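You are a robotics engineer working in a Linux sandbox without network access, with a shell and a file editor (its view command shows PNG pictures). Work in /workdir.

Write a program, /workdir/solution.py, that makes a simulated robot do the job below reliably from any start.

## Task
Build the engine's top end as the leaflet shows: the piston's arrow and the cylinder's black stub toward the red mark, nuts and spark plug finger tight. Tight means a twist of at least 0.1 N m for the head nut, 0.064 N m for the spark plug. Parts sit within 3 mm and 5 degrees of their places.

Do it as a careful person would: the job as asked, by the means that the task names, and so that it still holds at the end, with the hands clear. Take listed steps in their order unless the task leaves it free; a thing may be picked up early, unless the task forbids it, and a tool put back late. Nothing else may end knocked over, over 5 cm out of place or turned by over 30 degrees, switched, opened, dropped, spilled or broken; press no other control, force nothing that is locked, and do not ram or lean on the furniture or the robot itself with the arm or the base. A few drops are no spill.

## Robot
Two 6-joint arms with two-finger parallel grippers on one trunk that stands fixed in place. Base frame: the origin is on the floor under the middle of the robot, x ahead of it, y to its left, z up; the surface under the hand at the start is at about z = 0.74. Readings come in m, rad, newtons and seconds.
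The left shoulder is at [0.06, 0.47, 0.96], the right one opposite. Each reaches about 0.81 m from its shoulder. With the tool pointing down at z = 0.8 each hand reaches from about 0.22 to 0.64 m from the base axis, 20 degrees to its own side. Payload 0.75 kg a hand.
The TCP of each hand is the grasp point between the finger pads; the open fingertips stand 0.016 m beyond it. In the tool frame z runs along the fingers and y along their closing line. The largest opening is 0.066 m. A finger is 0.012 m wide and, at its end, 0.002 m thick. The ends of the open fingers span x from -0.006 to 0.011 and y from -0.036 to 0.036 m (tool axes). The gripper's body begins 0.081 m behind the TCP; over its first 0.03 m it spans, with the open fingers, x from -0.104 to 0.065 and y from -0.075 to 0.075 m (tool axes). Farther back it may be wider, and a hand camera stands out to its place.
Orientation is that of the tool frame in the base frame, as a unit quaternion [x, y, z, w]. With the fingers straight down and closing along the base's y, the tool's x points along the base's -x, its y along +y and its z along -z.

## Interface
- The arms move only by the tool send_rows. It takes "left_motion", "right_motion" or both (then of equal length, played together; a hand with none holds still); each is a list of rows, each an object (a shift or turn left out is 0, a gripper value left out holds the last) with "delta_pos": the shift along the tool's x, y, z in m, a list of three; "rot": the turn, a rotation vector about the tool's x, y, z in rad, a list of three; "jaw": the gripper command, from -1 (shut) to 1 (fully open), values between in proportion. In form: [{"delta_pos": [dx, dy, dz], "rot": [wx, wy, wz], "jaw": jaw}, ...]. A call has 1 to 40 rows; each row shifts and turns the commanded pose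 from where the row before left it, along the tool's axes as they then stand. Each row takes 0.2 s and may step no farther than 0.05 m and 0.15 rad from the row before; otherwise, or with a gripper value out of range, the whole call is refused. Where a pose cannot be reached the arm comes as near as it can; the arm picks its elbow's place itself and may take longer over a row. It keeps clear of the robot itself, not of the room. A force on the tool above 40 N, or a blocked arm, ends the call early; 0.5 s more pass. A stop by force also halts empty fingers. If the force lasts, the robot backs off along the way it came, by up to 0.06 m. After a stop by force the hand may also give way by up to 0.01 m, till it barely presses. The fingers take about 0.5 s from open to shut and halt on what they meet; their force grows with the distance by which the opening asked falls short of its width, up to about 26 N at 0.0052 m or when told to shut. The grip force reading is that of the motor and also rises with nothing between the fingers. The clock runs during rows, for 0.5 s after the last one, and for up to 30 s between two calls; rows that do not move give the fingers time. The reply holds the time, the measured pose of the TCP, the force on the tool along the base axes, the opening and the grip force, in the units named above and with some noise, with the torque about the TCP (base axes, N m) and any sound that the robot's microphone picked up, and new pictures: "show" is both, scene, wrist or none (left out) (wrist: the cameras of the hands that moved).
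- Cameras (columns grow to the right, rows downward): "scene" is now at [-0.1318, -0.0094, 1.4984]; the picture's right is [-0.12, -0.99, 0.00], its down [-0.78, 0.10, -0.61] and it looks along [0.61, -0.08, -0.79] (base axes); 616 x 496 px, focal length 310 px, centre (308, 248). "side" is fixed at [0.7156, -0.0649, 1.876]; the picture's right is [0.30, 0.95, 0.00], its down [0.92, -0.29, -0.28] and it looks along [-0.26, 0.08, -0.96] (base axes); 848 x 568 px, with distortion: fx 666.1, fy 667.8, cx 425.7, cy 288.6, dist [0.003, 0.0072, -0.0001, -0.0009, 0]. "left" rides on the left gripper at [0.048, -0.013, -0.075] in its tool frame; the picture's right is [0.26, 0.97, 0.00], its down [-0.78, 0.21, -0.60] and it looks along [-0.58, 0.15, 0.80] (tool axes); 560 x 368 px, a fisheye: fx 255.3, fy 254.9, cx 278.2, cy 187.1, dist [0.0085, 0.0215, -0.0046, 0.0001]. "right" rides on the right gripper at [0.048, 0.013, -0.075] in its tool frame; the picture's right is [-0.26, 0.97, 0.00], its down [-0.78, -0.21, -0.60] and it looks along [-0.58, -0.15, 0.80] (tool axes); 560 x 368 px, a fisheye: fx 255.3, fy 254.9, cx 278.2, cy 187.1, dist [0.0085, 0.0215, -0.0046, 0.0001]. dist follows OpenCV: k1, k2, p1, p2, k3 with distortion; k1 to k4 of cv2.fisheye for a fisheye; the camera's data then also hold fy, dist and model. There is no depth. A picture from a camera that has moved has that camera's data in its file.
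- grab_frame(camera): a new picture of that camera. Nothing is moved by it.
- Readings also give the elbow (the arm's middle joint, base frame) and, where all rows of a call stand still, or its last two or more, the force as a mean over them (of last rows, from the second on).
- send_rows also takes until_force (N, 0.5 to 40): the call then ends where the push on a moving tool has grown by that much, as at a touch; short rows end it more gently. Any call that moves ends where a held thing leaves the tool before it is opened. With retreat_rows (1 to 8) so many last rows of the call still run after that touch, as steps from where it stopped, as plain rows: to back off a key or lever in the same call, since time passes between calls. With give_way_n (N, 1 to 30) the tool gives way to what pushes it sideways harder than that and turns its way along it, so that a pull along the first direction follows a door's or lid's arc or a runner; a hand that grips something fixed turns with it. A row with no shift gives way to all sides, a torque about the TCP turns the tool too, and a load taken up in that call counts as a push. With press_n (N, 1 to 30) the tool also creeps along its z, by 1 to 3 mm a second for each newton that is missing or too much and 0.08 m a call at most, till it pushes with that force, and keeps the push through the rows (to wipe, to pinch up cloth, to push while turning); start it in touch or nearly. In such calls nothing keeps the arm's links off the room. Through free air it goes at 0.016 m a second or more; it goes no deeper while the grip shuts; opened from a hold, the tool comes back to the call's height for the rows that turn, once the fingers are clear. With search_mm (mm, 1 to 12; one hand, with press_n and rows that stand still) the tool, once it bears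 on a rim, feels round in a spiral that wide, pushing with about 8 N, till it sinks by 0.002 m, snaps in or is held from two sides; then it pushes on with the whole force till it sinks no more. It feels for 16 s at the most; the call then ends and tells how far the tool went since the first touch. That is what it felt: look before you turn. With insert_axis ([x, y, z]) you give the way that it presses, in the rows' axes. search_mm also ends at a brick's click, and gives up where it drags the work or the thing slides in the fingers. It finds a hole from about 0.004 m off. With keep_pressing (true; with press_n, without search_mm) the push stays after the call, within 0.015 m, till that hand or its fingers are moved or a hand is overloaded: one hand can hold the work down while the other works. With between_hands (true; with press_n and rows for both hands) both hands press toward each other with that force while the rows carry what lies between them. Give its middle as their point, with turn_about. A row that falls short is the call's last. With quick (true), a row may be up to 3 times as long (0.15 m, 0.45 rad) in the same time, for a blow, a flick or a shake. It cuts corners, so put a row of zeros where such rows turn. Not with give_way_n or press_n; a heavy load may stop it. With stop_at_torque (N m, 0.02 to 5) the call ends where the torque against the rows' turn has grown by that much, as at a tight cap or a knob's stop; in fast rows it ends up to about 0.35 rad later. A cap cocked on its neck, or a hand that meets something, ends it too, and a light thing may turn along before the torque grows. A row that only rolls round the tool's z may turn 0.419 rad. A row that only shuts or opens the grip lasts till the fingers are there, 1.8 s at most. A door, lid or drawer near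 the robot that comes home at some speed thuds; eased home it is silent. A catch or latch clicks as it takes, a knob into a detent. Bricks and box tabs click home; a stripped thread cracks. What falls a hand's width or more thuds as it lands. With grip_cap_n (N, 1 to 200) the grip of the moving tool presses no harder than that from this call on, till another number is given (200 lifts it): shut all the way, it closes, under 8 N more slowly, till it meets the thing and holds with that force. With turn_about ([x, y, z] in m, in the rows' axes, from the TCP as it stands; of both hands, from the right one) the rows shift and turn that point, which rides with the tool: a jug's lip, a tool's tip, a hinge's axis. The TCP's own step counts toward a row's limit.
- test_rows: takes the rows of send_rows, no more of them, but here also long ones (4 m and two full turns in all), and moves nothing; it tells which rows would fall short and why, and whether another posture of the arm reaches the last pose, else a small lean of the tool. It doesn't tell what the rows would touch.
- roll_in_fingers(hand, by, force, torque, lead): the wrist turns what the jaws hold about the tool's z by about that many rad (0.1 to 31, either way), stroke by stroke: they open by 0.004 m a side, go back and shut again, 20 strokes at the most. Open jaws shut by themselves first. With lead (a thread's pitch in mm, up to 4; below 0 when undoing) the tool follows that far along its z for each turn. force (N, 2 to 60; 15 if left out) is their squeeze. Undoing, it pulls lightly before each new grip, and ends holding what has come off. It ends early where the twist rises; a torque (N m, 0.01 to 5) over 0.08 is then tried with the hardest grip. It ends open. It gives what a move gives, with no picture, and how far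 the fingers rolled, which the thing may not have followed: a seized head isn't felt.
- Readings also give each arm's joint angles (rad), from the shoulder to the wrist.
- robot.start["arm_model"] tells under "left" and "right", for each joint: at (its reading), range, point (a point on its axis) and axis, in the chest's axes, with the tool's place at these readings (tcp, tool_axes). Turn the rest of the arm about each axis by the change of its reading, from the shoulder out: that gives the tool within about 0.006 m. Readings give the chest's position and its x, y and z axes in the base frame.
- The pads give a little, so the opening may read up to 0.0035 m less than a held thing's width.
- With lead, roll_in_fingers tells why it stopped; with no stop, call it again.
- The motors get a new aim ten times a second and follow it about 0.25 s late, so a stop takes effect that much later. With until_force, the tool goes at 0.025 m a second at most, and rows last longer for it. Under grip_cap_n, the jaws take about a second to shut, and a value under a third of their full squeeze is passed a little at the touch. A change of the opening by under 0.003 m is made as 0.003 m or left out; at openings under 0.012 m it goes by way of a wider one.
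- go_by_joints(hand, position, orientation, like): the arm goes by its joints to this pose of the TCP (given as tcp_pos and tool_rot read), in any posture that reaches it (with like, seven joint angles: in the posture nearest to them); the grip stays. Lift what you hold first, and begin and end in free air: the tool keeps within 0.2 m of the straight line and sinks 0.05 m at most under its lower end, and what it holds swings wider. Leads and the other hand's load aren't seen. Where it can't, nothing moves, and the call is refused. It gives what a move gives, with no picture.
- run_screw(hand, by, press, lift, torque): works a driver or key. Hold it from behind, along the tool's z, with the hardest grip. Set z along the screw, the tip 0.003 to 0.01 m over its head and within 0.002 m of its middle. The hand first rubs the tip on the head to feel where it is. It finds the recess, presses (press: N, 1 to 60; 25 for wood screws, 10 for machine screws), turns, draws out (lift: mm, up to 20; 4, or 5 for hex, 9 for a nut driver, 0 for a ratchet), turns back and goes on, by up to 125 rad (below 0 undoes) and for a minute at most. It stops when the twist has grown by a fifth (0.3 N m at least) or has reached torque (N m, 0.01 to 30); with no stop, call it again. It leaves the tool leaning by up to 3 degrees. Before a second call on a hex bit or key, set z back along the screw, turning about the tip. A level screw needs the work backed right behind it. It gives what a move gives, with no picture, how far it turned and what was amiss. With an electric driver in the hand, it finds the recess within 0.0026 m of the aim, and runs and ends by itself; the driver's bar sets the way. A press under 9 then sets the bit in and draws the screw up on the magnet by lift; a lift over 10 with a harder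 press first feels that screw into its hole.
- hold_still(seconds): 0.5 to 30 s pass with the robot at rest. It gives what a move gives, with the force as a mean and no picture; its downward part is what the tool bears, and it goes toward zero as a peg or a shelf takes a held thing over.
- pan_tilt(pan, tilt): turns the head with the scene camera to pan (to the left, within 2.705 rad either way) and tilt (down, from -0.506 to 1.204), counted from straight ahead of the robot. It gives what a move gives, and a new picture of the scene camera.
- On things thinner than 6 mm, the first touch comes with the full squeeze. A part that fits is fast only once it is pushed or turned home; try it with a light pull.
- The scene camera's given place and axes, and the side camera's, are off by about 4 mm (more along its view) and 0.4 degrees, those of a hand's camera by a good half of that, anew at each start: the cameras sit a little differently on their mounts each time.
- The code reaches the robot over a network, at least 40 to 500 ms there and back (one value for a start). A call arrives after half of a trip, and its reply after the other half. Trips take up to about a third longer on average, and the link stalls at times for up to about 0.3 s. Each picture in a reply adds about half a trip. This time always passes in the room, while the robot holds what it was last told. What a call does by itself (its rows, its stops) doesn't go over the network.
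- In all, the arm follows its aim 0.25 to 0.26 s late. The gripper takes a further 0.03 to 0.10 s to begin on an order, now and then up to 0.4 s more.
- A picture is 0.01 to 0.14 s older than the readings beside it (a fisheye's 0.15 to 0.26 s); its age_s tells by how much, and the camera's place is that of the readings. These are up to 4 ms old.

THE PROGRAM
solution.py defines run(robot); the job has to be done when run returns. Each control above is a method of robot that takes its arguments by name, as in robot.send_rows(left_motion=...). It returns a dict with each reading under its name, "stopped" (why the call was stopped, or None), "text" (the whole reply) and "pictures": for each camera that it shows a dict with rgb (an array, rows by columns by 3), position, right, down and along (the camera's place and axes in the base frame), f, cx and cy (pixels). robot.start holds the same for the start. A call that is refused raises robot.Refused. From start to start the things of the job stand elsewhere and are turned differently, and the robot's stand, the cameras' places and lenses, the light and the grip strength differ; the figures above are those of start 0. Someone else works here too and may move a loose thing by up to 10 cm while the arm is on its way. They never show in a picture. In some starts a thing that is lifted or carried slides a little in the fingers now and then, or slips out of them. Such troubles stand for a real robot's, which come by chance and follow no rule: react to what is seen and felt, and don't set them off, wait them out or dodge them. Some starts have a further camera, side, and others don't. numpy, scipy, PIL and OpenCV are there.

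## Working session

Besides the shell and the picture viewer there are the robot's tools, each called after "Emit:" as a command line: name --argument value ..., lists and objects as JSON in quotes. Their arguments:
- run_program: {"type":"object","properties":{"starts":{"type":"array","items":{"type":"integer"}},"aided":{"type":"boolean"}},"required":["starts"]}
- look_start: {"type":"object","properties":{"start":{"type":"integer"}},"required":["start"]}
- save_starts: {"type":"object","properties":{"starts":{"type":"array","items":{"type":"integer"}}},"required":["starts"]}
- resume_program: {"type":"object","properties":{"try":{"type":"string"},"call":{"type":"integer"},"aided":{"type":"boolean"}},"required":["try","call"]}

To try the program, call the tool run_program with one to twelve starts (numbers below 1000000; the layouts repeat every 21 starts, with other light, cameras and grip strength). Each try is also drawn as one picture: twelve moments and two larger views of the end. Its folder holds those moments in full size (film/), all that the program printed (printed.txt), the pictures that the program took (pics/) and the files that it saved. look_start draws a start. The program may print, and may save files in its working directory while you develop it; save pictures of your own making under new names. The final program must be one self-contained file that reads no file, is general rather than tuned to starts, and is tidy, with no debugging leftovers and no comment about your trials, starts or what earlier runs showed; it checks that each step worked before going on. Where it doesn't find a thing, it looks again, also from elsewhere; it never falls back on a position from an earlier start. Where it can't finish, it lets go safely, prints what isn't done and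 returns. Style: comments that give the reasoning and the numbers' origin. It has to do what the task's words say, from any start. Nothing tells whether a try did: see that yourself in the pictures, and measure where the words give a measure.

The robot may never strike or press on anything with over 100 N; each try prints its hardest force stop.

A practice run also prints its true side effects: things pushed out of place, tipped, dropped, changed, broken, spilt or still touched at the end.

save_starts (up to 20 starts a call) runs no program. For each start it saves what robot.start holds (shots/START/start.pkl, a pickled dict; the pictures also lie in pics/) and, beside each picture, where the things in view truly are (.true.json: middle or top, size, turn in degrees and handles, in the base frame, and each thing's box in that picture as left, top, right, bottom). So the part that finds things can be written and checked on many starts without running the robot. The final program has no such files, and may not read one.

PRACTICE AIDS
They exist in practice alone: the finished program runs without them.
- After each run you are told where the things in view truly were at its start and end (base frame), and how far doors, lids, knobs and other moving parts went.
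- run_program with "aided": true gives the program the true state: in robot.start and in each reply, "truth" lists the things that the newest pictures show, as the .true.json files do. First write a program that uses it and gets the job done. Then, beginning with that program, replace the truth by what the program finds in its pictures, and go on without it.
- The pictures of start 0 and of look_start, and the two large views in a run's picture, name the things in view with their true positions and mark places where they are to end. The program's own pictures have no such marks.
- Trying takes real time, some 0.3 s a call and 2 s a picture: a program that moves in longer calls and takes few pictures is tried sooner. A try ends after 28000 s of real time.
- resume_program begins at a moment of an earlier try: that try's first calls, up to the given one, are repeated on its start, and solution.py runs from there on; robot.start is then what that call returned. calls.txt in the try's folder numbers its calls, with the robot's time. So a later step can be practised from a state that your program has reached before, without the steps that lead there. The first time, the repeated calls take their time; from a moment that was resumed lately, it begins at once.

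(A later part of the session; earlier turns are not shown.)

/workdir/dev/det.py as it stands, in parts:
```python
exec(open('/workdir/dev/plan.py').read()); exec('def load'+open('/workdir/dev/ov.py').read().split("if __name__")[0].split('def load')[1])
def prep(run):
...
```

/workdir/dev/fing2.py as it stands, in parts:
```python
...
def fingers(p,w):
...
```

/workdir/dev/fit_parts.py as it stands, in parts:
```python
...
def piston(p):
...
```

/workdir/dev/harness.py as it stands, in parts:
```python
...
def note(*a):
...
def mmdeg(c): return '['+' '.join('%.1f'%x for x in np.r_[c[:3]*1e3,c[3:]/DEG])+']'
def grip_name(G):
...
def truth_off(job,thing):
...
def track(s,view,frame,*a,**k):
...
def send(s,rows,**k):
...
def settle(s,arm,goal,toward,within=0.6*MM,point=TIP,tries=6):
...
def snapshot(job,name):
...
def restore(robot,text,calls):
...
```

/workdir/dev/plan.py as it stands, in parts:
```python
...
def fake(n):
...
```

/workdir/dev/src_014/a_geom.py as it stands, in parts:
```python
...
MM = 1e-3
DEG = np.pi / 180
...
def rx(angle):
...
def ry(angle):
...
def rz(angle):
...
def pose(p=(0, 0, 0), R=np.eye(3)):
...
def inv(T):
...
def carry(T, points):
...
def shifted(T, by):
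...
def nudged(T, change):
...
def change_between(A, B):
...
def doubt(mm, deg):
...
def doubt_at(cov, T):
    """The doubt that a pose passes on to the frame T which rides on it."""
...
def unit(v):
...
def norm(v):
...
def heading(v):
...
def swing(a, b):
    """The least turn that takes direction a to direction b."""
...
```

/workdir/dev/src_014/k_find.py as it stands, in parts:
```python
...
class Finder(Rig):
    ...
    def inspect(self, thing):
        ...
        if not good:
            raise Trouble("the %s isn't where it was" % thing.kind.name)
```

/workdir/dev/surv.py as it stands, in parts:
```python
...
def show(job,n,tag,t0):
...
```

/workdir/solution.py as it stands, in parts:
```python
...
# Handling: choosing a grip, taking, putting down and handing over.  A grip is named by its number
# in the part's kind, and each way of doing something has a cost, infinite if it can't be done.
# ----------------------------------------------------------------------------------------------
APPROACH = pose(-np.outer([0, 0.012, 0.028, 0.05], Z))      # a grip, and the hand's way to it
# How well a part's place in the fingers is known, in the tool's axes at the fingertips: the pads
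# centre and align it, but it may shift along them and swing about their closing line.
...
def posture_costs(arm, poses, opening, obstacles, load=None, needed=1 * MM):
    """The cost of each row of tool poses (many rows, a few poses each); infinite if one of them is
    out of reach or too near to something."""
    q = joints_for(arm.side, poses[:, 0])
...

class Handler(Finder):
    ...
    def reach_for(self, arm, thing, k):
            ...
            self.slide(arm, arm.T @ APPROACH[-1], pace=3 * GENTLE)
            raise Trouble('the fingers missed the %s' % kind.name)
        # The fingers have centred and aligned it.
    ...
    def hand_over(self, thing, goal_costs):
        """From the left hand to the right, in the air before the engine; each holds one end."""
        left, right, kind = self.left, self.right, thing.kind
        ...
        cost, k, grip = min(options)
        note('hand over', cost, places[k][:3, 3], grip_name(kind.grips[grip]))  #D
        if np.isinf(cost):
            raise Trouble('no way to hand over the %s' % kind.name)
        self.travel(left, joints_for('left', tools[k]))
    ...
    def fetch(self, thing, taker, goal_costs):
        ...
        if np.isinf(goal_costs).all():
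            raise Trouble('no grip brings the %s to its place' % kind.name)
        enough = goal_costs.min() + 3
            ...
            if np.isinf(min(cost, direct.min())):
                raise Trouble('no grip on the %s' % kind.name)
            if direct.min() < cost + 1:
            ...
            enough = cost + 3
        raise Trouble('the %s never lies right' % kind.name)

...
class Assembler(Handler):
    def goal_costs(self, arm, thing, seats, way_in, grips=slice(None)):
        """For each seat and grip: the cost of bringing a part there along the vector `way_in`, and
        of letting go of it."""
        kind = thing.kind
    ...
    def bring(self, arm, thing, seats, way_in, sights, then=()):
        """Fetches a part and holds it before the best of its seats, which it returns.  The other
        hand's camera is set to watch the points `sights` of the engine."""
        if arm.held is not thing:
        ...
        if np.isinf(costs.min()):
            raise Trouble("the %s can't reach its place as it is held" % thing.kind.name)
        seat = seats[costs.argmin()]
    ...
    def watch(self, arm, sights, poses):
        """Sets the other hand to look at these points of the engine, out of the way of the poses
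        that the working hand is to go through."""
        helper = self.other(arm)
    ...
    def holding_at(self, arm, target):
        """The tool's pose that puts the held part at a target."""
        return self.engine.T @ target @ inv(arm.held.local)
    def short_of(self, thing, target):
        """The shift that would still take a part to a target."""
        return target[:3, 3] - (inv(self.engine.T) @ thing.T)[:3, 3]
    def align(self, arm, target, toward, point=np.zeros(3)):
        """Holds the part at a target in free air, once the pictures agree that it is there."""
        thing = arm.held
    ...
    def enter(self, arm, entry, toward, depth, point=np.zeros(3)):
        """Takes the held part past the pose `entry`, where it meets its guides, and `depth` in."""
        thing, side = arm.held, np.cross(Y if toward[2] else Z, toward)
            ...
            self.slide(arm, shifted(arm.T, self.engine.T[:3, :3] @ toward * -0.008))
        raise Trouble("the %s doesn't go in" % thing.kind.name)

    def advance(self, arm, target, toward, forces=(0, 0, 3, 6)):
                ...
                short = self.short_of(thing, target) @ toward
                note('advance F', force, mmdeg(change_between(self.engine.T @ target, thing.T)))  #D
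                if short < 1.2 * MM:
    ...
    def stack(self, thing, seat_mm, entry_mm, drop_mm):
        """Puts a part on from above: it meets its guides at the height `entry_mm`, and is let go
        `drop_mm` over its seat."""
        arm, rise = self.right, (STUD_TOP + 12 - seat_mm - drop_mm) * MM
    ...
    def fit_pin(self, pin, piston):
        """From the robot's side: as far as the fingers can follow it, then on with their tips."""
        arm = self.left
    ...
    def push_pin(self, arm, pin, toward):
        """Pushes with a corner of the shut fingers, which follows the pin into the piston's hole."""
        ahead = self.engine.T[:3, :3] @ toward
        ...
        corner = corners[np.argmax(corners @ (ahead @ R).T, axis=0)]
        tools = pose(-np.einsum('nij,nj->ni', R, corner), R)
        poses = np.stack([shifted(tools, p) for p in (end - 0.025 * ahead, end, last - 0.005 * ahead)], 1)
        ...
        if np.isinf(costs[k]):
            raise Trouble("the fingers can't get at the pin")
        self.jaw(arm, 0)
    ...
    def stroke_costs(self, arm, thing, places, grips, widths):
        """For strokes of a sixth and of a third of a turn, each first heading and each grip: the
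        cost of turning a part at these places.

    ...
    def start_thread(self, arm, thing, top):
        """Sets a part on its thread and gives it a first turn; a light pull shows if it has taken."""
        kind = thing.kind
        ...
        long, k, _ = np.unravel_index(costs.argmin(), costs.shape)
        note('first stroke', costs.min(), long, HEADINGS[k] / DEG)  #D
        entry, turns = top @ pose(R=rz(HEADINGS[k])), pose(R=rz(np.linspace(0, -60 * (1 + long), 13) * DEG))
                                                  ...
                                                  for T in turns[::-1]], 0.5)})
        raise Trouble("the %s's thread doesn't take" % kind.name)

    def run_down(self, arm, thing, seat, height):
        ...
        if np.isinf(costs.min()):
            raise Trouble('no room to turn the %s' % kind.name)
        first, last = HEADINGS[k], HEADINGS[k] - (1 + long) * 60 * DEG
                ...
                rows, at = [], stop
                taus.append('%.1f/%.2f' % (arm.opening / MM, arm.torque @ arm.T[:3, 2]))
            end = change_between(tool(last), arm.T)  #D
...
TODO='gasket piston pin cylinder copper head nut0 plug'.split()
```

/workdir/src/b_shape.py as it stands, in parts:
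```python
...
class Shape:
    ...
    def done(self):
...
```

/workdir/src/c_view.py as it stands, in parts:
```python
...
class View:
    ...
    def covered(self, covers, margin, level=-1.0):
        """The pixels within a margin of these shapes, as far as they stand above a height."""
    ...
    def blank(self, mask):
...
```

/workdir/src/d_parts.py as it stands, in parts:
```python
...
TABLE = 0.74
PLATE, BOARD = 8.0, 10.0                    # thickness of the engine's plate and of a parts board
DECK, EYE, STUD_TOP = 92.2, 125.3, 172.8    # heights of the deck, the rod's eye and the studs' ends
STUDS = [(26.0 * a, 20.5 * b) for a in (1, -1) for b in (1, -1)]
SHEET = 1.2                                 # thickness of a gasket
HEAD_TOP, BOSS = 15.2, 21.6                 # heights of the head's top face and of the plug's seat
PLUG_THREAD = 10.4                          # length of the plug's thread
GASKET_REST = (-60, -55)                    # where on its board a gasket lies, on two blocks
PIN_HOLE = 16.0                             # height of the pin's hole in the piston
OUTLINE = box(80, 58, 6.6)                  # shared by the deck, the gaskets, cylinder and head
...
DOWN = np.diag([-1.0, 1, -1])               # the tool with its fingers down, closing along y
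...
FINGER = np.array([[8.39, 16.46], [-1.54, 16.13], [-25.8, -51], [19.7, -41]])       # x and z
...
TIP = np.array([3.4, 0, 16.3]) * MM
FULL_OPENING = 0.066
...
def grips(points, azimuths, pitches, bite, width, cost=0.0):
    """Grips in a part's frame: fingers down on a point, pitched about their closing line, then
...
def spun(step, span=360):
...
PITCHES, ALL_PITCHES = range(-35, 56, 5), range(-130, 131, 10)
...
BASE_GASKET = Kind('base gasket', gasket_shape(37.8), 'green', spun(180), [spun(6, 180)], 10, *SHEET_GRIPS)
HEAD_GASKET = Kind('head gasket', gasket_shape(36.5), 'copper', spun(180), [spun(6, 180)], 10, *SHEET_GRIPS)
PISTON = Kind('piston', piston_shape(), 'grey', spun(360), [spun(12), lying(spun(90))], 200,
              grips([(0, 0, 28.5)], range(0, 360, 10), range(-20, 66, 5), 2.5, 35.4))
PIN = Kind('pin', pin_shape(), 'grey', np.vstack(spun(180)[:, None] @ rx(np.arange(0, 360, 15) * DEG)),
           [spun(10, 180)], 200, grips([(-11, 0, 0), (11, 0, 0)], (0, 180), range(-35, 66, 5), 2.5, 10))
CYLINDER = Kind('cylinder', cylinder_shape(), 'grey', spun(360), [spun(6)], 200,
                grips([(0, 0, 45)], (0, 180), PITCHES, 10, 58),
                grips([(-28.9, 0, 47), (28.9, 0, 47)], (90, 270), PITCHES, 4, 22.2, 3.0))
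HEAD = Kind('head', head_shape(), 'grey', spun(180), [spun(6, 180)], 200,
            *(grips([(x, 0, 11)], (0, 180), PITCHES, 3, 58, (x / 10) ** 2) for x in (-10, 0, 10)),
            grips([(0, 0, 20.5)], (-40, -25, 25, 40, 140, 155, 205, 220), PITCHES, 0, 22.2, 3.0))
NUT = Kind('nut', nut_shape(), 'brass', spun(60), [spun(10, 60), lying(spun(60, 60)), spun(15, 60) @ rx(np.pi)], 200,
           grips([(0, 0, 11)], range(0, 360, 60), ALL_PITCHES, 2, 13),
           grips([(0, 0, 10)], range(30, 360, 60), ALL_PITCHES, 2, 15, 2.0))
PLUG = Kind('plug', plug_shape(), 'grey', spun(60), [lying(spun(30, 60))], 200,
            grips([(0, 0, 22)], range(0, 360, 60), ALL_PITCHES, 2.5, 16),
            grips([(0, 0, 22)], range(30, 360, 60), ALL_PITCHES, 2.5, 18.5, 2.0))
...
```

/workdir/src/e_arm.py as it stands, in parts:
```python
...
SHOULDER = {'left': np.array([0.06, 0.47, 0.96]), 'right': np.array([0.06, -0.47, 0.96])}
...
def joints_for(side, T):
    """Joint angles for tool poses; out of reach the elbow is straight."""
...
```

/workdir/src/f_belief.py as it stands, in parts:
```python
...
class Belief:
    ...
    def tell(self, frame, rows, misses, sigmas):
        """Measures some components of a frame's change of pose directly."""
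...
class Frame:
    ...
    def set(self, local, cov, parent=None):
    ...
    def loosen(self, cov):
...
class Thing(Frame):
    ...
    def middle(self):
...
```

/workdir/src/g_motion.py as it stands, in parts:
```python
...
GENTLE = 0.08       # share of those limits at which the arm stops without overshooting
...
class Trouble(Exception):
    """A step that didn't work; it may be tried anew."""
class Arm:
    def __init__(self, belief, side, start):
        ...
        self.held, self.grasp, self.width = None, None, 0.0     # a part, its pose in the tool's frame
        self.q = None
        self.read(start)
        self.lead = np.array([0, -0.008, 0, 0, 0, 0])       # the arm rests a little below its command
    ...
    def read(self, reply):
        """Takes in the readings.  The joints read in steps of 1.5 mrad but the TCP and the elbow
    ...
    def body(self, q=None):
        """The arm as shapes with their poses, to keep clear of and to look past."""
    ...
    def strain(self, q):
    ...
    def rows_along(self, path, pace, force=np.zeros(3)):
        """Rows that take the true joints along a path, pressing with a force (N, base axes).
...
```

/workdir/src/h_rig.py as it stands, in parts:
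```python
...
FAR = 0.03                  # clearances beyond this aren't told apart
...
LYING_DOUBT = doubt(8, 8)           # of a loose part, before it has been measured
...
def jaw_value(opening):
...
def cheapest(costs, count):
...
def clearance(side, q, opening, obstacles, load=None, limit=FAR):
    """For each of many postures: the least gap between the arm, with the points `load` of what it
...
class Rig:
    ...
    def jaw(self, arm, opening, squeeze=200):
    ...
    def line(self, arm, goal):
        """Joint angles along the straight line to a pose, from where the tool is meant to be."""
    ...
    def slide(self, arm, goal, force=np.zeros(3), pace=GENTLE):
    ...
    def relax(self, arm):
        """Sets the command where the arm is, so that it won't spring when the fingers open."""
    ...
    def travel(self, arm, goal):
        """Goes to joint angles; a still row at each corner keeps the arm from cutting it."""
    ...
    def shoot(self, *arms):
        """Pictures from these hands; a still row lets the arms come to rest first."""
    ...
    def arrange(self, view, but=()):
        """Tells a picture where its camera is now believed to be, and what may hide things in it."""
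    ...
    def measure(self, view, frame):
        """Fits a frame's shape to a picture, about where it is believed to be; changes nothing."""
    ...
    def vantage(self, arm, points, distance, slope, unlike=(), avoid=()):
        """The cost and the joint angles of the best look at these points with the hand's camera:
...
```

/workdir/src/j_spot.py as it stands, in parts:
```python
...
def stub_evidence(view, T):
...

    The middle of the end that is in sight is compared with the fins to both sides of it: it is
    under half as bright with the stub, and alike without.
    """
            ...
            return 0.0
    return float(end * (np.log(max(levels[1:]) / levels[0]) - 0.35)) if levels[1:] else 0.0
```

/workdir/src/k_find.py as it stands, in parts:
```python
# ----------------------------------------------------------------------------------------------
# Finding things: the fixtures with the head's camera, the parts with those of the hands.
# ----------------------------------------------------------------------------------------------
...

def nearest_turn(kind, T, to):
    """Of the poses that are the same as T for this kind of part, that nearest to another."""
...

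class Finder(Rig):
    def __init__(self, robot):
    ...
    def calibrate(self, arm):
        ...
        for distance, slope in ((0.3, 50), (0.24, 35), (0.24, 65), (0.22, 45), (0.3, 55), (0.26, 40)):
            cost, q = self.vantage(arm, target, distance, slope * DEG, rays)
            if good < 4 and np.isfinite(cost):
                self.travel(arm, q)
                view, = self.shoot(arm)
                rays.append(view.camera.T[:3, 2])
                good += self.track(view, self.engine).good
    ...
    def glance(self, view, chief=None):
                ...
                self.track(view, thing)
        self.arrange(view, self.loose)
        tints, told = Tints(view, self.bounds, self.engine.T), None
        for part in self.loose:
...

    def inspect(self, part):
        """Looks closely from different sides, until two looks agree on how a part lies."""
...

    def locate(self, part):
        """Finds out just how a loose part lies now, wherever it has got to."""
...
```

```bash
cd /workdir; python - <<'E'
def sub(f,a,b):
    s=open(f).read(); assert a in s,(f,a); open(f,'w').write(s.replace(a,b,1))
sub('src/j_spot.py','''(np.log(max(levels[1:]) / levels[0]) - 0.35)''','''(np.log(max(levels[1:]) / levels[0]) - 0.6)''')
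sub('src/j_spot.py','''    The middle of the end that is in sight is compared with the fins to both sides of it: it is
    under half as bright with the stub, and alike without.''','''    The middle of the end that is in sight is compared with the fins to both sides of it: it is
    a sixth as bright with the stub (about 1.2), and alike without (about -0.5).''')
f='src/k_find.py'
s=open(f).read(); a=s.index('def nearest_turn'); b=s.index('class Finder')
s=s[:a]+'''def apart(part, T, turns):
    """By how far, and by what angle, a part is from a pose, or from the nearest of its turns."""
    poses = T @ turns
    T = poses[np.einsum('nij,ij->n', poses[:, :3, :3], part.T[:3, :3]).argmax()]
    return norm(carry(T, part.shape.middle) - part.middle), norm(change_between(T, part.T)[3:])


'''+s[b:]
s=s.replace('''        self.arrange(view, self.loose)
        tints, told''','''        arm = view.camera.parent
        view.blank(view.covered([(arm.shape, inv(arm.camera.local))], 2))
        self.arrange(view, self.loose)
        tints, told''')
a=s.index('    def inspect('); b=s.index('    def locate(')
s=s[:a]+'''    def look_from(self, arm, points, distance, slope, unlike):
        """A picture of these points, or None if the hand can't get a look at them."""
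        cost, q = self.vantage(arm, points, distance, slope * DEG, unlike)
        if np.isfinite(cost):
            self.travel(arm, q)
            return self.shoot(arm)[0]

    def inspect(self, part):
        """Looks closely from different sides, until two looks agree on how a part lies."""
        kind, distance = part.kind, 0.115 + part.shape.radius * 1.2
        arm = min((a for a in self.arms if a.held is None), key=lambda a: 4 * norm(part.middle - SHOULDER[a.side])
                  + self.vantage(a, carry(part.T, kind.skin), distance, 55 * DEG)[0])
        self.park(self.other(arm))
        self.open_hand(arm)
        rays, good, turns = [], 0, HEAD.turns if kind is CYLINDER else kind.turns
        for slope in (55, 45, 65, 40, 55, 70):
            view = len(rays) < good + 3 and self.look_from(arm, carry(part.T, kind.skin), distance, slope, rays[-2:])
            if not view:
                break
            rays.append(unit(part.middle - view.camera.T[:3, 3]))
            fit = self.glance(view, part)
            note('  inspect', view.pic.get('name'), kind.name, '%.2f' % fit.score, fit.good, fit.good and np.array(apart(part, view.T @ fit.T, turns)) / [MM, DEG])  #D
            if fit.good:
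                shift, angle = apart(part, view.T @ fit.T, turns)
                if good and shift < 0.008 and angle < 35 * DEG and self.track(view, part).good:
                    part.trust = SURE
                    return self.refine(arm, part)
                self.adopt(view, part, fit)
                good += 1
        part.trust = 0

    def refine(self, arm, part):
        """Makes sure of what a part's edges hardly show."""
        up = part.T[2, :3]
        if part.kind is NUT and up[2] > np.cos(12 * DEG):
            # It stands on its flange, and so is more level than any picture can tell.
            self.belief.tell(part, np.eye(6)[3:5], [-up[1], up[0]], [0.002] * 2)
        if part.kind is CYLINDER:
            T, evidence = part.T, 0.0
            end = np.sign((SHOULDER[arm.side] - part.middle) @ T[:3, 0])
            for end, slope in ((end, 35), (-end, 35), (end, 50), (-end, 55)):
                points = carry(T, np.array([(52 * end, y, 21) for y in (-20, 0, 20)]) * MM)
                view = abs(evidence) < 0.8 and self.look_from(arm, points, 0.16, slope, [T[:3, 1], -T[:3, 1]])
                if view:
                    self.track(view, part)
                    view.blank(view.covered(view.covers, 2, TABLE + 0.04))
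                    evidence += stub_evidence(view, inv(view.camera.T) @ part.T)
                    note('stub', view.pic.get('name'), end, evidence, truth_off(self, part))  #D
            if evidence < 0:
                part.set(part.T @ pose(R=rz(np.pi)), doubt(0.7, 0.5))

'''+s[b:]
s=s.replace('''            cost, q = self.vantage(arm, target, distance, slope * DEG, rays)
            if good < 4 and np.isfinite(cost):
                self.travel(arm, q)
                view, = self.shoot(arm)
''','''            view = good < 4 and self.look_from(arm, target, distance, slope, rays)
            if view:
''')
open(f,'w').write(s)
sub('src/g_motion.py','''        self.q = None
''','''        self.q, self.way_out = None, None       # way_out: a pose to back off to, among guides
''')
E
cat > src/m_handle.py <<'E'

# ----------------------------------------------------------------------------------------------
# Handling: choosing a grip, taking, putting down and handing over.  A grip is named by its number
# in the part's kind, and each way of doing something has a cost, infinite if it can't be done.
# ----------------------------------------------------------------------------------------------

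APPROACH = pose(-np.outer([0, 0.012, 0.028, 0.05], Z))      # a grip, and the hand's way to it
# How well a part's place in the fingers is known, in the tool's axes at the fingertips.  The pads
# centre and align it; if it slides, it shifts along them and swings about their closing line.
GRIP_DOUBT = doubt(np.array([0.9, 0.4, 0.9]), np.array([1.0, 1.2, 1.0]))
SLIDE_DOUBT = doubt(np.array([4, 0.6, 4]), np.array([3, 12, 3]))
RELEASE = 0.005         # the fingers open by so much to let go
PAD_GIVE = 0.8 * MM     # by so much the opening reads less than the width of what is held
GASKETS = (BASE_GASKET, HEAD_GASKET)


def posture_costs(arm, poses, opening, obstacles, load=None, needed=1 * MM):
    """The cost of each row of tool poses (many rows, a few poses each); infinite if one of them is
    out of reach or too near to something."""
    q = joints_for(arm.side, poses)
    costs = arm.strain(q).max(1)
    costs[np.abs(np.diff(q, axis=1)).max((1, 2), initial=0) > 0.9] = np.inf
    opening = np.broadcast_to(opening, len(poses))
    for k in range(poses.shape[1]):
        ok = np.flatnonzero(np.isfinite(costs))
        if len(ok):
            gap = clearance(arm.side, q[ok, k], opening[ok], obstacles, load, 0.008)
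            costs[ok] += np.where(gap < needed, np.inf, (1 - gap / 0.008) ** 2)
    return costs


def resting(shape, spot, turns):
    """Poses of a shape that lies on the table with its middle over a spot."""
    poses = pose(spot, turns) @ pose(-shape.middle * [1, 1, 0])
    poses[:, :2, 3] += spot[:2] - carry(poses, shape.middle[None])[:, 0, :2]
    return shifted(poses, np.outer(TABLE - carry(poses, shape.corners)[..., 2].min(1), Z))


class Plan:
    """To take a part with an arm and a grip, and to put it down at `place`, if there is one."""

    def __init__(self, cost=np.inf, arm=None, grip=None, place=None):
        self.cost, self.arm, self.grip, self.place = cost, arm, grip, place

    def __lt__(self, other):
        return self.cost < other.cost


class Handler(Finder):
    def pick_costs(self, arm, part, T, grips=slice(None), obstacles=None, needed=1 * MM):
        """Of taking a part that lies at T with each of these grips."""
        if obstacles is None:
            obstacles = self.obstacles(arm, [part], other_arm=False)
        kind = part.kind
        tool = T @ kind.grips[grips]
        poses = np.concatenate([tool[:, None] @ APPROACH, shifted(tool, 0.025 * Z)[:, None]], 1)
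        costs = posture_costs(arm, poses, kind.openings[grips], obstacles + [(part.shape, T)], needed=needed)
        ok = np.isfinite(costs)
        costs[ok] += 0.5 * posture_costs(arm, poses[ok, :1], kind.widths[grips][ok], obstacles, needed=needed)
        return costs + kind.costs[grips]

    def reach_for(self, arm, part, k):
        """Brings the open fingers round a part, looking at it anew on the way in, and shuts them."""
        kind, grip = part.kind, part.kind.grips[k]
        self.jaw(arm, kind.openings[k])
        self.travel(arm, joints_for(arm.side, part.T @ grip @ APPROACH[-1]))
        toward, arm.way_out = (part.T @ grip)[:3, 2], part.T @ grip @ APPROACH[-1]
        for back, within in ((0.04, 4 * MM), (0.016, 1 * MM)):
            self.settle(arm, part.T @ grip @ pose(-back * Z), toward, within, tries=3)
            if not self.track(*self.shoot(arm), part, 0.36).good and part.parent is None:
                part.trust = 1
                raise Trouble("the %s isn't where it was" % kind.name)
        if norm(change_between(part.T @ grip @ pose(-back * Z), arm.T)[:2]) > 2 * MM:
            self.settle(arm, part.T @ grip @ pose(-back * Z), toward, 1 * MM, tries=3)
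        self.settle(arm, part.T @ grip, toward, 0.9 * MM, tries=3)
        off = mmdeg(change_between(part.T @ grip, arm.T))  #D
        self.jaw(arm, 0, kind.squeeze)
        self.send({arm: [{}] * 2})
        note('grip', kind.name, arm.side, grip_name(grip), 'width', arm.opening, 'off', off, mmdeg(change_between(part.T @ grip, arm.T)), truth_off(self, part))  #D
        if not -0.0045 < arm.opening - kind.widths[k] < 0.003:
            self.jaw(arm, kind.openings[k])
            raise Trouble('the fingers missed the %s' % kind.name)
        pad = pose(TIP)
        off = change_between(grip @ pad, inv(part.T) @ arm.T @ pad) * [1, 0, 1, 0, 1, 0]
        arm.held, arm.grasp, arm.width = part, pad @ inv(nudged(grip @ pad, off)), kind.widths[k]
        self.take_as_held(arm, GRIP_DOUBT)

    def take_as_held(self, arm, cov):
        arm.held.set(arm.grasp, doubt_at(cov, pose(-TIP) @ arm.grasp), arm)

    def take(self, arm, part, k):
        """Lifts a part straight up, and off the studs if it is on them."""
        self.park(self.other(arm))
        rise = max(0.02, (STUD_TOP + 8) * MM - part.local[2, 3]) if part.parent is self.engine else 0.02
        self.reach_for(arm, part, k)
        lifted = shifted(arm.T, rise * Z)
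        arm.way_out = shifted(lifted, 0.012 * Z) @ pose(-0.025 * Z)
        self.slide(arm, lifted, pace=2 * GENTLE)
        self.back_off(arm)

    def back_off(self, arm):
        goal, arm.way_out = arm.way_out, None
        if goal is not None:
            self.slide(arm, goal, pace=2.5 * GENTLE)

    def let_go(self, arm, T, cov, parent=None):
        """Opens the fingers on a part that now has the pose T, and backs away from it."""
        part, arm.held = arm.held, None
        self.relax(arm)
        self.jaw(arm, arm.width + RELEASE, part.kind.squeeze)
        part.set(T, cov, parent)
        arm.way_out = arm.T @ APPROACH[-1]
        self.back_off(arm)

    def check_hold(self, arm, views):
        """Finds the held part in the fingers anew: as it was gripped, unless it has clearly slid."""
        part, flats = arm.held, arm.held.kind.widths.min()
        if part.kind in (NUT, PLUG) and flats < arm.width and arm.opening + PAD_GIVE < (arm.width + flats) / 2:
            # Held over its corners, the hexagon has rolled onto its flats.
            arm.grasp, arm.width = arm.grasp @ pose(R=rz(30 * DEG)), flats
        scores = []
        for cov in (GRIP_DOUBT, SLIDE_DOUBT):
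            self.take_as_held(arm, cov)
            fits = [self.measure(view, part) for view in views]
            scores.append(np.average([fit.score for fit in fits], weights=[min(fit.count, 60) + 1 for fit in fits]))
        slid = scores[1] > max(scores[0] + 0.12, 0.45)
        self.take_as_held(arm, SLIDE_DOUBT if slid else GRIP_DOUBT)
        for view in views:
            self.track(view, part, 0.33)
        note('  hold', np.array(scores), 'SLID' * int(slid), mmdeg(change_between(arm.grasp, part.local)))  #D
        if slid:
            arm.grasp = part.local

    def hand_over(self, part, goal_costs):
        """From the left hand to the right, in the air before the engine; each holds one end."""
        left, right, kind = self.left, self.right, part.kind
        self.check_hold(left, self.shoot(left))
        places = np.array([pose((x, y, z), rz(a * DEG)) for x in (0.3, 0.36) for y in (-0.04, 0.04)
                           for z in (0.91, 0.98) for a in (-115, -90, -65, 65, 90, 115)])
        tools = places @ inv(part.local)
        room = self.obstacles(left, other_arm=False)
        costs = posture_costs(left, tools[:, None], left.opening, room, carry(part.local, kind.skin), 0.007)
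        costs += 60 * (FAR - clearance('left', joints_for('left', tools), left.opening, room))
        wanted, plan = cheapest(goal_costs, 200), Plan()
        for k in cheapest(costs, 8):
            obstacles = room + left.body(joints_for('left', tools[k]))
            total = costs[k] + goal_costs[wanted] + self.pick_costs(right, part, places[k], wanted, obstacles)
            plan = min(plan, Plan(total.min(), right, wanted[total.argmin()], tools[k]))
        note('hand over', plan.cost)  #D
        if np.isinf(plan.cost):
            self.put_away(left)
            raise Trouble('no way to hand over the %s' % kind.name)
        self.park(right)
        self.travel(left, joints_for('left', plan.place))
        self.check_hold(left, self.shoot(left))
        self.reach_for(right, part, plan.grip)
        left.held, left.way_out, right.way_out = None, left.T @ pose(-0.06 * Z), None
        self.jaw(left, FULL_OPENING)
        self.back_off(left)

    def free_spots(self, part, arms, shunned=None):
        """Places on the bare table to put a part down on, the best first."""
        radius = np.hypot(*(part.shape.corners - part.shape.middle)[:, :2].T).max()
        radius = part.shape.radius if part.kind is PLUG else radius
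        spots = np.array([(x, y, TABLE) for x in np.arange(self.bounds[0, 0] + 0.02 + radius, 0.62, 0.02)
                          for y in np.arange(-0.5, 0.3, 0.02)])
        gaps = np.min([shape.distance(carry(inv(T), spots + 0.004 * Z), 0.12)
                       for shape, T in self.obstacles(self.right, [part], other_arm=False)], axis=0) - radius
        if shunned is not None:
            gaps = np.minimum(gaps, np.linalg.norm(spots - shunned.middle, axis=1) - 0.13)
        reach = [np.linalg.norm(spots[:, :2] - SHOULDER[a.side][:2], axis=1) for a in arms]
        costs = sum((np.abs(r - 0.42) / 0.15) ** 2 for r in reach) - np.minimum(gaps, 0.05) / 0.025
        chosen = []
        for k in np.argsort(costs):
            if gaps[k] > 0.003 and len(chosen) < 8 and all(norm(spots[k] - s) > 0.035 for s in chosen):
                chosen.append(spots[k])
        return chosen

    def relay(self, arm, part, costs, taker, goal_costs, shunned=None):
        """The best plan to move a part so that the hand `taker` can then take it as the goal asks."""
        plan, few, wanted = Plan(), cheapest(costs, 100), cheapest(goal_costs, 100)
        # The plug can't stand, and a nut on its head is righted by way of its side.
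        lies = part.T[:3, :3] if part.kind is PLUG else np.eye(3)
        if part.kind is NUT and part.T[2, 2] < -0.7:
            lies = rx(np.pi / 2)
        for rank, spot in enumerate(self.free_spots(part, (arm, taker), shunned) if len(few) else ()):
            if plan.cost < 2.5 + 0.6 * rank:
                break
            for T in resting(part.shape, spot, spun(15) @ lies):
                after = (self.pick_costs(taker, part, T, wanted) + goal_costs[wanted]).min() + 0.2 * rank
                if after + costs.min() < plan.cost:
                    total = after + costs[few] + self.pick_costs(arm, part, T, few)
                    plan = min(plan, Plan(total.min(), arm, few[total.argmin()], T))
        return plan

    def put(self, arm, T):
        """Sets the held part down."""
        part = arm.held
        self.travel(arm, joints_for(arm.side, shifted(T, 0.035 * Z) @ inv(part.local)))
        self.check_hold(arm, self.shoot(arm))
        self.settle(arm, shifted(T, 0.016 * Z) @ inv(part.local), -Z, 2 * MM, tries=3)
        self.slide(arm, shifted(T, -0.003 * Z) @ inv(part.local))
        note('put at', mmdeg(change_between(T, part.T)))  #D
        self.let_go(arm, T, doubt(np.array([3, 3, 1]), np.array([1, 1, 4])))

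    def put_away(self, arm, anywhere=False):
        """Puts the held part down wherever it can be taken again; a gasket goes back on its
        blocks, for it can't be pinched off the table.  It stays in the hand if there is no place."""
        part = arm.held
        if part.kind in GASKETS and not anywhere:
            board = self.boards[GASKETS.index(part.kind)]
            places = board.T @ pose(np.r_[GASKET_REST, BOARD + 12] * MM) @ part.kind.turns
        else:
            turns = np.vstack(part.kind.rests[:, None, :3, :3] @ part.kind.turns[:6, :3, :3])
            turns = np.vstack([turns, spun(6)]) if part.kind is not PLUG else turns
            places = np.vstack([resting(part.shape, spot, turns) for spot in self.free_spots(part, [arm])[:4]])
        tools = (places @ inv(part.local))[:, None]
        costs = posture_costs(arm, np.concatenate([tools @ APPROACH, shifted(tools, 0.035 * Z)], 1), arm.width + RELEASE,
                              self.obstacles(arm, other_arm=False), needed=-2 * MM) + 3 * (1 - places[:, 2, 2])
        if np.isfinite(costs.min()):
            self.park(self.other(arm))
            self.put(arm, places[costs.argmin()])

    def plan(self, part, taker, goal_costs, enough, needed=1 * MM):
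        """How to get a part toward the hand `taker`: at once, or by way of the table or the other hand."""
        kind, helper = part.kind, self.other(taker)
        costs = {arm: self.pick_costs(arm, part, part.T, needed=needed) for arm in self.arms}
        direct = costs[taker] + goal_costs
        plan = Plan(direct.min(), taker, direct.argmin())
        if kind in GASKETS:
            if plan.cost > 12:
                # To be handed over, it is held by one end, with the hand leaning 43 degrees out.
                at, lean = kind.grips[:, 0, :] @ np.r_[TIP, 1], -kind.grips[:, 0, 2]
                ends = costs[helper] + np.where((at * lean > 0) & (np.abs(at) > 0.6 * np.abs(at).max()),
                                                8 * (np.abs(lean) - 0.68) ** 2, 100)
                plan = min(plan, Plan(ends.min(), helper, ends.argmin()))
        elif plan.cost > enough:
            moved = min(self.relay(arm, part, costs[arm], taker, goal_costs) for arm in self.arms)
            plan = moved if moved.cost + 1 < plan.cost else plan
        note('plan', kind.name, 'direct', direct.min(), goal_costs.min(), [round(float(c.min()), 1) for c in costs.values()], '->', plan.cost, plan.arm and plan.arm.side, plan.place is not None and (plan.place[:3, 3], round(heading(plan.place[:3, 0]) / DEG)), truth_off(self, part))  #D
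        return plan

    def make_room(self, part, taker, goal_costs):
        """Moves a loose neighbour that is in the way of every grip; tells whether there was one."""
        for other in sorted(self.loose, key=lambda other: norm(other.middle - part.middle)):
            if other is not part and other.kind not in GASKETS and norm(other.middle - part.middle) < 0.16:
                other.trust = 0
                helps = np.isfinite(self.plan(part, taker, goal_costs, 10).cost)
                other.trust = 1
                if helps:
                    self.locate(other)
                    plan = min(self.relay(arm, other, self.pick_costs(arm, other, other.T), self.right,
                                          other.kind.costs, part) for arm in self.arms)
                    if np.isfinite(plan.cost):
                        self.take(plan.arm, other, plan.grip)
                        self.put(plan.arm, plan.place)
                        return True
        return False

    def fetch(self, part, taker, goal_costs):
        """Gets a part into the hand `taker` with a grip that suits the goal."""
        if np.isinf(goal_costs).all():
            raise Trouble('no grip brings the %s to its place' % part.kind.name)
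        for arm in self.arms:
            if arm.held is part and part.kind in GASKETS and arm is self.left:
                return self.hand_over(part, goal_costs)
            if arm.held is not None:
                self.put_away(arm)
            if arm.held is not None:
                raise Trouble('no place to put the %s down' % arm.held.kind.name)
        enough = goal_costs.min() + 3
        for _ in range(5):
            if part.parent is None:
                self.locate(part)
            plan = self.plan(part, taker, goal_costs, enough)
            if np.isinf(plan.cost):
                if self.make_room(part, taker, goal_costs):
                    continue
                plan = self.plan(part, taker, goal_costs, enough, -2 * MM)      # a finger may brush by
            if np.isinf(plan.cost):
                raise Trouble('no grip on the %s' % part.kind.name)
            self.take(plan.arm, part, plan.grip)
            if plan.place is None:
                return plan.arm is taker or self.hand_over(part, goal_costs)
            self.put(plan.arm, plan.place)
            enough = plan.cost + 3
        raise Trouble('the %s never lies right' % part.kind.name)
E
cat > src/p_job.py <<'E'

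# ----------------------------------------------------------------------------------------------
# Assembling.  Seats and targets are poses of a part in the engine's frame.
# ----------------------------------------------------------------------------------------------

PISTON_RADIUS = 17.7 * MM
# Where a part catches on a rim, it is tried so far to each side (mm) of where it seems to belong.
SEARCH = [(0, 0), (0, 0), (0, 0.9), (0, -0.9), (0.9, 0), (-0.9, 0)]
SEATED_DOUBT = doubt(np.array([1, 1, 3]), np.array([4, 4, 2]))


class Assembler(Handler):
    def goal_costs(self, arm, part, seats, way_in):
        """For each seat and grip: the cost of bringing a part there along the vector `way_in`, and
        of letting go of it.  Of a part that is held, only that grip counts."""
        held = arm.held is part
        tools = self.engine.T @ seats[:, None] @ (inv(part.local)[None] if held else part.kind.grips)
        tools, back = tools.reshape(-1, 1, 4, 4), -self.engine.T[:3, :3] @ way_in
        widths = np.tile([arm.width] if held else part.kind.widths, len(seats))
        obstacles = self.obstacles(arm, [part], other_arm=False)
        # The gaps come out too small beside edges, so a grip that is already made gets some grace.
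        needed = -2.5 * MM if held else 0.5 * MM
        costs = posture_costs(arm, shifted(tools, np.outer([1, 0.6, 0.3, 0], back)), widths, obstacles, needed=needed)
        costs += 0.5 * posture_costs(arm, tools @ APPROACH, widths + RELEASE, obstacles, needed=needed - 2 * MM)
        return costs.reshape(len(seats), -1)

    def bring(self, arm, part, seats, way_in, sights, then=()):
        """Fetches a part and holds it before the best of its seats, which it returns.  The other
        hand's camera is set to watch the points `sights` of the engine."""
        if arm.held is not part:
            self.fetch(part, arm, self.goal_costs(arm, part, seats, way_in).min(0) + part.kind.costs)
        self.check_hold(arm, self.shoot(arm))
        costs = self.goal_costs(arm, part, seats, way_in)[:, 0]
        note('bring', part.kind.name, costs.min())  #D
        if np.isinf(costs.min()):
            self.put_away(arm)
            raise Trouble("the %s can't reach its place as it is held" % part.kind.name)
        seat = seats[costs.argmin()]
        goal = joints_for(arm.side, self.holding_at(arm, shifted(seat, -way_in)))
        if self.gaps(arm, goal[None])[0] < 0.015:
            self.park(self.other(arm))
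        self.travel(arm, goal)
        tool = self.holding_at(arm, seat)
        way = [shifted(tool, -share * self.engine.T[:3, :3] @ way_in) for share in (0.6, 0)]
        self.watch(arm, sights, way + [tool @ APPROACH[-1]] + [self.holding_at(arm, seat @ T) for T in then])
        self.check_hold(arm, self.look_at_work(arm))
        arm.way_out = self.holding_at(arm, shifted(seat, -way_in))
        return seat

    def watch(self, arm, sights, poses):
        """Sets the other hand to look at these points of the engine, out of the way of the poses
        that the working hand is to go through."""
        helper = self.other(arm)
        busy = [body for q in joints_for(arm.side, np.array(poses)) for body in arm.body(q)]
        self.open_hand(helper)
        cost, q = self.vantage(helper, carry(self.engine.T, sights), 0.15, 25 * DEG, avoid=busy)
        if np.isinf(cost):
            return self.park(helper)        # the working hand's own camera will do
        self.travel(helper, q)

    def look_at_work(self, arm):
        views = self.shoot(arm, self.other(arm))
        for view in views:
            self.track(view, self.engine, 0.38)
        self.track(views[1], arm, 0.55)
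        return views

    def examine(self, arm, part):
        """Measures a part on the engine, from other places if need be; tells whether it is seen."""
        if any([self.track(view, part).good for view in self.look_at_work(arm)]):
            return True
        self.park(self.other(arm))
        self.open_hand(arm)
        rays = []
        for slope in (35, 55):
            view = self.look_from(arm, carry(part.T, part.kind.skin), 0.115 + part.shape.radius, slope, rays)
            if view:
                rays.append(view.camera.T[:3, 2])
                self.track(view, self.engine, 0.38)
                if self.track(view, part).good:
                    return True
        return False

    def confirm(self, arm, part, seat, shift, angle):
        """Makes sure that a part that was let go is within this shift and angle of its seat."""
        if not self.examine(arm, part):
            part.set(part.T, LYING_DOUBT)
            part.trust = 0
            raise Trouble("the %s isn't to be seen on the engine" % part.kind.name)
        off = apart(part, self.engine.T @ seat, part.kind.turns)
        note('placed', mmdeg(change_between(seat, part.local)), truth_off(self, part))  #D
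        if off[0] > shift or off[1] > angle:
            raise Trouble('the %s is %.1f mm and %.0f degrees off its seat'
                          % (part.kind.name, off[0] / MM, off[1] / DEG))

    def holding_at(self, arm, target):
        """The tool's pose that puts the held part at a target."""
        return self.engine.T @ target @ inv(arm.held.local)

    def short_of(self, part, target):
        """The shift that would still take a part to a target."""
        return target[:3, 3] - (inv(self.engine.T) @ part.T)[:3, 3]

    def align(self, arm, target, toward, point=np.zeros(3)):
        """Holds the part at a target in free air, once the pictures agree that it is there."""
        part = arm.held
        for _ in range(4):
            self.settle(arm, self.holding_at(arm, target), self.engine.T[:3, :3] @ toward,
                        point=carry(part.local, point), tries=4)
            self.check_hold(arm, self.look_at_work(arm))
            miss = carry(target, point) - carry(inv(self.engine.T) @ part.T, point)
            note('align', mmdeg(change_between(self.engine.T @ target, part.T)), truth_off(self, part))  #D
            if norm(miss - 0.6 * toward * (miss @ toward)) < 0.8 * MM:
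                return

    def enter(self, arm, entry, toward, depth, point=np.zeros(3)):
        """Takes the held part past the pose `entry`, where it meets its guides, and `depth` in."""
        part, side = arm.held, np.cross(Y if toward[2] else Z, toward)
        for a, b in SEARCH:
            target = shifted(entry, (a * side + b * np.cross(toward, side)) * MM)
            self.align(arm, shifted(target, -0.004 * toward), toward, point)
            self.slide(arm, self.holding_at(arm, shifted(target, depth * toward)))
            short = self.short_of(part, shifted(target, depth * toward)) @ toward
            if short < 0.45 * depth:
                # The readings alone can't tell entering from sliding in the fingers.
                self.check_hold(arm, self.look_at_work(arm))
                short = self.short_of(part, shifted(target, depth * toward)) @ toward
            note('enter', part.kind.name, (a, b), 'short', short / MM, mmdeg(change_between(self.engine.T @ entry, part.T)), truth_off(self, part))  #D
            if short < 0.45 * depth:
                return
            self.slide(arm, shifted(arm.T, self.engine.T[:3, :3] @ toward * -0.008))
        raise Trouble("the %s doesn't go in" % part.kind.name)

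    def advance(self, arm, target, toward):
        """Takes the held part on along its guides; if it sticks it is pressed harder, and then
        tried a little to each side."""
        part, ahead, side = arm.held, self.engine.T[:3, :3] @ toward, np.cross(Y if toward[2] else Z, toward)
        for force, (a, b) in zip((0, 0, 3, 6, 4, 4, 4, 4), SEARCH[:2] + SEARCH):
            aside = (a * side + b * np.cross(toward, side)) * MM
            while True:
                before = self.short_of(part, target) @ toward
                step = min(before, 0.02)
                self.slide(arm, self.holding_at(arm, shifted(target, aside + (step - before) * toward)), force * ahead)
                short = self.short_of(part, target) @ toward
                note('advance F', force, a, b, mmdeg(change_between(self.engine.T @ target, part.T)))  #D
                if short < 1.2 * MM or before - short < 0.4 * step:
                    break
            if short < 1.2 * MM or force:
                self.check_hold(arm, self.look_at_work(arm))
                if self.short_of(part, target) @ toward < 2.3 * MM:
                    return
            if force > 3:
                self.slide(arm, shifted(arm.T, -0.004 * ahead))
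        raise Trouble('the %s sticks on its way in' % part.kind.name)

    def stack(self, part, seat_mm, entry_mm, drop_mm):
        """Puts a part on from above: it meets its guides at the height `entry_mm`, and is let go
        `drop_mm` over its seat."""
        arm, rise = self.right, (STUD_TOP + 12 - seat_mm - drop_mm) * MM
        sights = np.array([(*stud, z) for stud in STUDS for z in (entry_mm - 10, entry_mm)]) * MM
        low = self.bring(arm, part, pose((seat_mm + drop_mm) * MM * Z) @ part.kind.turns, -rise * Z, sights)
        seat = shifted(low, -drop_mm * MM * Z)
        self.settle(arm, arm.way_out, -Z, 2 * MM, tries=3)
        self.enter(arm, shifted(seat, (entry_mm - seat_mm) * MM * Z), -Z, 0.008)
        self.advance(arm, low, -Z)
        note('sunk', mmdeg(change_between(self.engine.T @ seat, part.T)), truth_off(self, part))  #D
        self.let_go(arm, seat, SEATED_DOUBT, self.engine)
        # A gasket may hang on the studs; the next part takes it down.
        self.confirm(arm, part, seat, *((0.012, 15 * DEG) if part.kind in GASKETS else (2.8 * MM, 4.5 * DEG)))

    def fit_pin(self, pin, piston):
        """From the robot's side: as far as the fingers can follow it, then on with their tips."""
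        arm = self.left
        toward = Y * np.sign(self.engine.T[0, 1])
        home = pose(EYE * MM * Z, rz(np.pi / 2))
        if pin.parent is not self.engine:
            sights = np.array([(x, -20 * toward[1], EYE + z) for x in (-5, 5) for z in (-5, 5)]) * MM
            low = self.bring(arm, pin, shifted(home, -0.0175 * toward) @ PIN.turns, 0.032 * toward, sights)
            for view in self.look_at_work(arm):
                self.track(view, piston)
            hole = carry(piston.local, PIN_HOLE * MM * Z - PISTON_RADIUS * toward)
            note('hole', hole / MM, mmdeg(change_between(pose((0, 0, (EYE - PIN_HOLE) * MM)), piston.local)))  #D
            self.enter(arm, pose(hole - 0.016 * toward, low[:3, :3]), toward, 0.007, 0.016 * toward @ low[:3, :3])
            self.advance(arm, low, toward)
            note('pin in', mmdeg(change_between(self.engine.T @ low, pin.T)), truth_off(self, pin), truth_off(self, piston))  #D
            self.let_go(arm, low, doubt(1.5, 2), self.engine)
            self.confirm(arm, pin, low, 0.008, 12 * DEG)
        self.push_pin(arm, pin, toward)
        pin.set(home, doubt(1, 1), self.engine)
        piston.loosen(doubt(0.7, 1))
        self.examine(arm, piston)
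        note('pushed', truth_off(self, pin), truth_off(self, piston))  #D

    def push_pin(self, arm, pin, toward):
        """Pushes with a corner of the shut fingers, which follows the pin into the piston's hole."""
        ahead = self.engine.T[:3, :3] @ toward
        end = pin.T[:3, 3] - 0.016 * ahead
        last = carry(self.engine.T, EYE * MM * Z - 0.016 * toward)
        R = np.array([swing(X, ahead) @ rx(roll * DEG) @ ry(-pitch * DEG) @ rz(flip) @ DOWN
                      for roll in range(-90, 91, 15) for pitch in (40, 50, 60) for flip in (0, np.pi)])
        corners = np.insert(FINGER[:2], 1, 0, axis=1) * MM
        corner = corners[np.argmax(corners @ (ahead @ R).T, axis=0)]
        tools = pose(-np.einsum('nij,nj->ni', R, corner), R)
        poses = np.stack([shifted(tools, p) for p in (end - 0.025 * ahead, end, last - 0.005 * ahead)], 1)
        costs = posture_costs(arm, poses, 0.0, self.obstacles(arm, [pin]))
        k = np.argmin(costs + 0.5 * np.linalg.norm(joints_for(arm.side, poses[:, 0]) - arm.true_q, axis=1))
        if np.isinf(costs[k]):
            self.park(self.other(arm))
            raise Trouble("the fingers can't get at the pin")
        self.jaw(arm, 0)
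        self.travel(arm, joints_for(arm.side, poses[k, 0]))
        arm.way_out = poses[k, 0]
        for back in (0.015, 0.005):
            self.settle(arm, shifted(tools[k], end - back * ahead), ahead, point=corner[k])
            for view in self.look_at_work(arm):
                self.track(view, pin)
            end = pin.T[:3, 3] - 0.016 * ahead
        for force in (0, 3, 6, 10):
            self.slide(arm, shifted(tools[k], last), force * ahead)
            short = (last - carry(arm.T, corner[k])) @ ahead
            note('push', force, (last - carry(arm.T, corner[k])) / MM)  #D
            if short < 0.8 * MM:
                break
        self.back_off(arm)
        # The pin is 3.4 mm shorter than the piston is wide, and has to end within it.
        if short > 1.5 * MM:
            pin.set(shifted(pose(EYE * MM * Z, rz(np.pi / 2)), -short * toward), doubt(2, 1), self.engine)
            raise Trouble("the pin doesn't go home")


# ----------------------------------------------------------------------------------------------
# Threads.  So far from its shoulder the hand can't stand upright, so it leans and swings round
# the thread's axis, stroke by stroke.
# ----------------------------------------------------------------------------------------------

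HEADINGS = -np.arange(0, 360, 10) * DEG     # clockwise, as the threads run
PITCH = 1.25 * MM
SWING_ROOM = 0.009      # the fingers stand so much wider than the flats while they swing back
# When the part is tight, its corners force the fingers apart; against their full squeeze that
# takes about 0.3 N m, well over what is asked and no more than fingers can do.
CAM = 0.7 * MM


def arc(first, last, step=7.5 * DEG):
    return np.linspace(first, last, max(round(abs(first - last) / step), 1) + 1)[1:]


class Screwer(Assembler):
    def stroke_costs(self, arm, part, places, grips, widths):
        """For strokes of a sixth and of a third of a turn, each first heading and each grip: the
        cost of turning a part at these places."""
        tools = np.stack([self.engine.T @ T @ pose(R=rz(HEADINGS))[:, None] @ grips for T in places], 2)
        costs = posture_costs(arm, tools.reshape(-1, len(places), 4, 4), np.tile(widths + SWING_ROOM, len(HEADINGS)),
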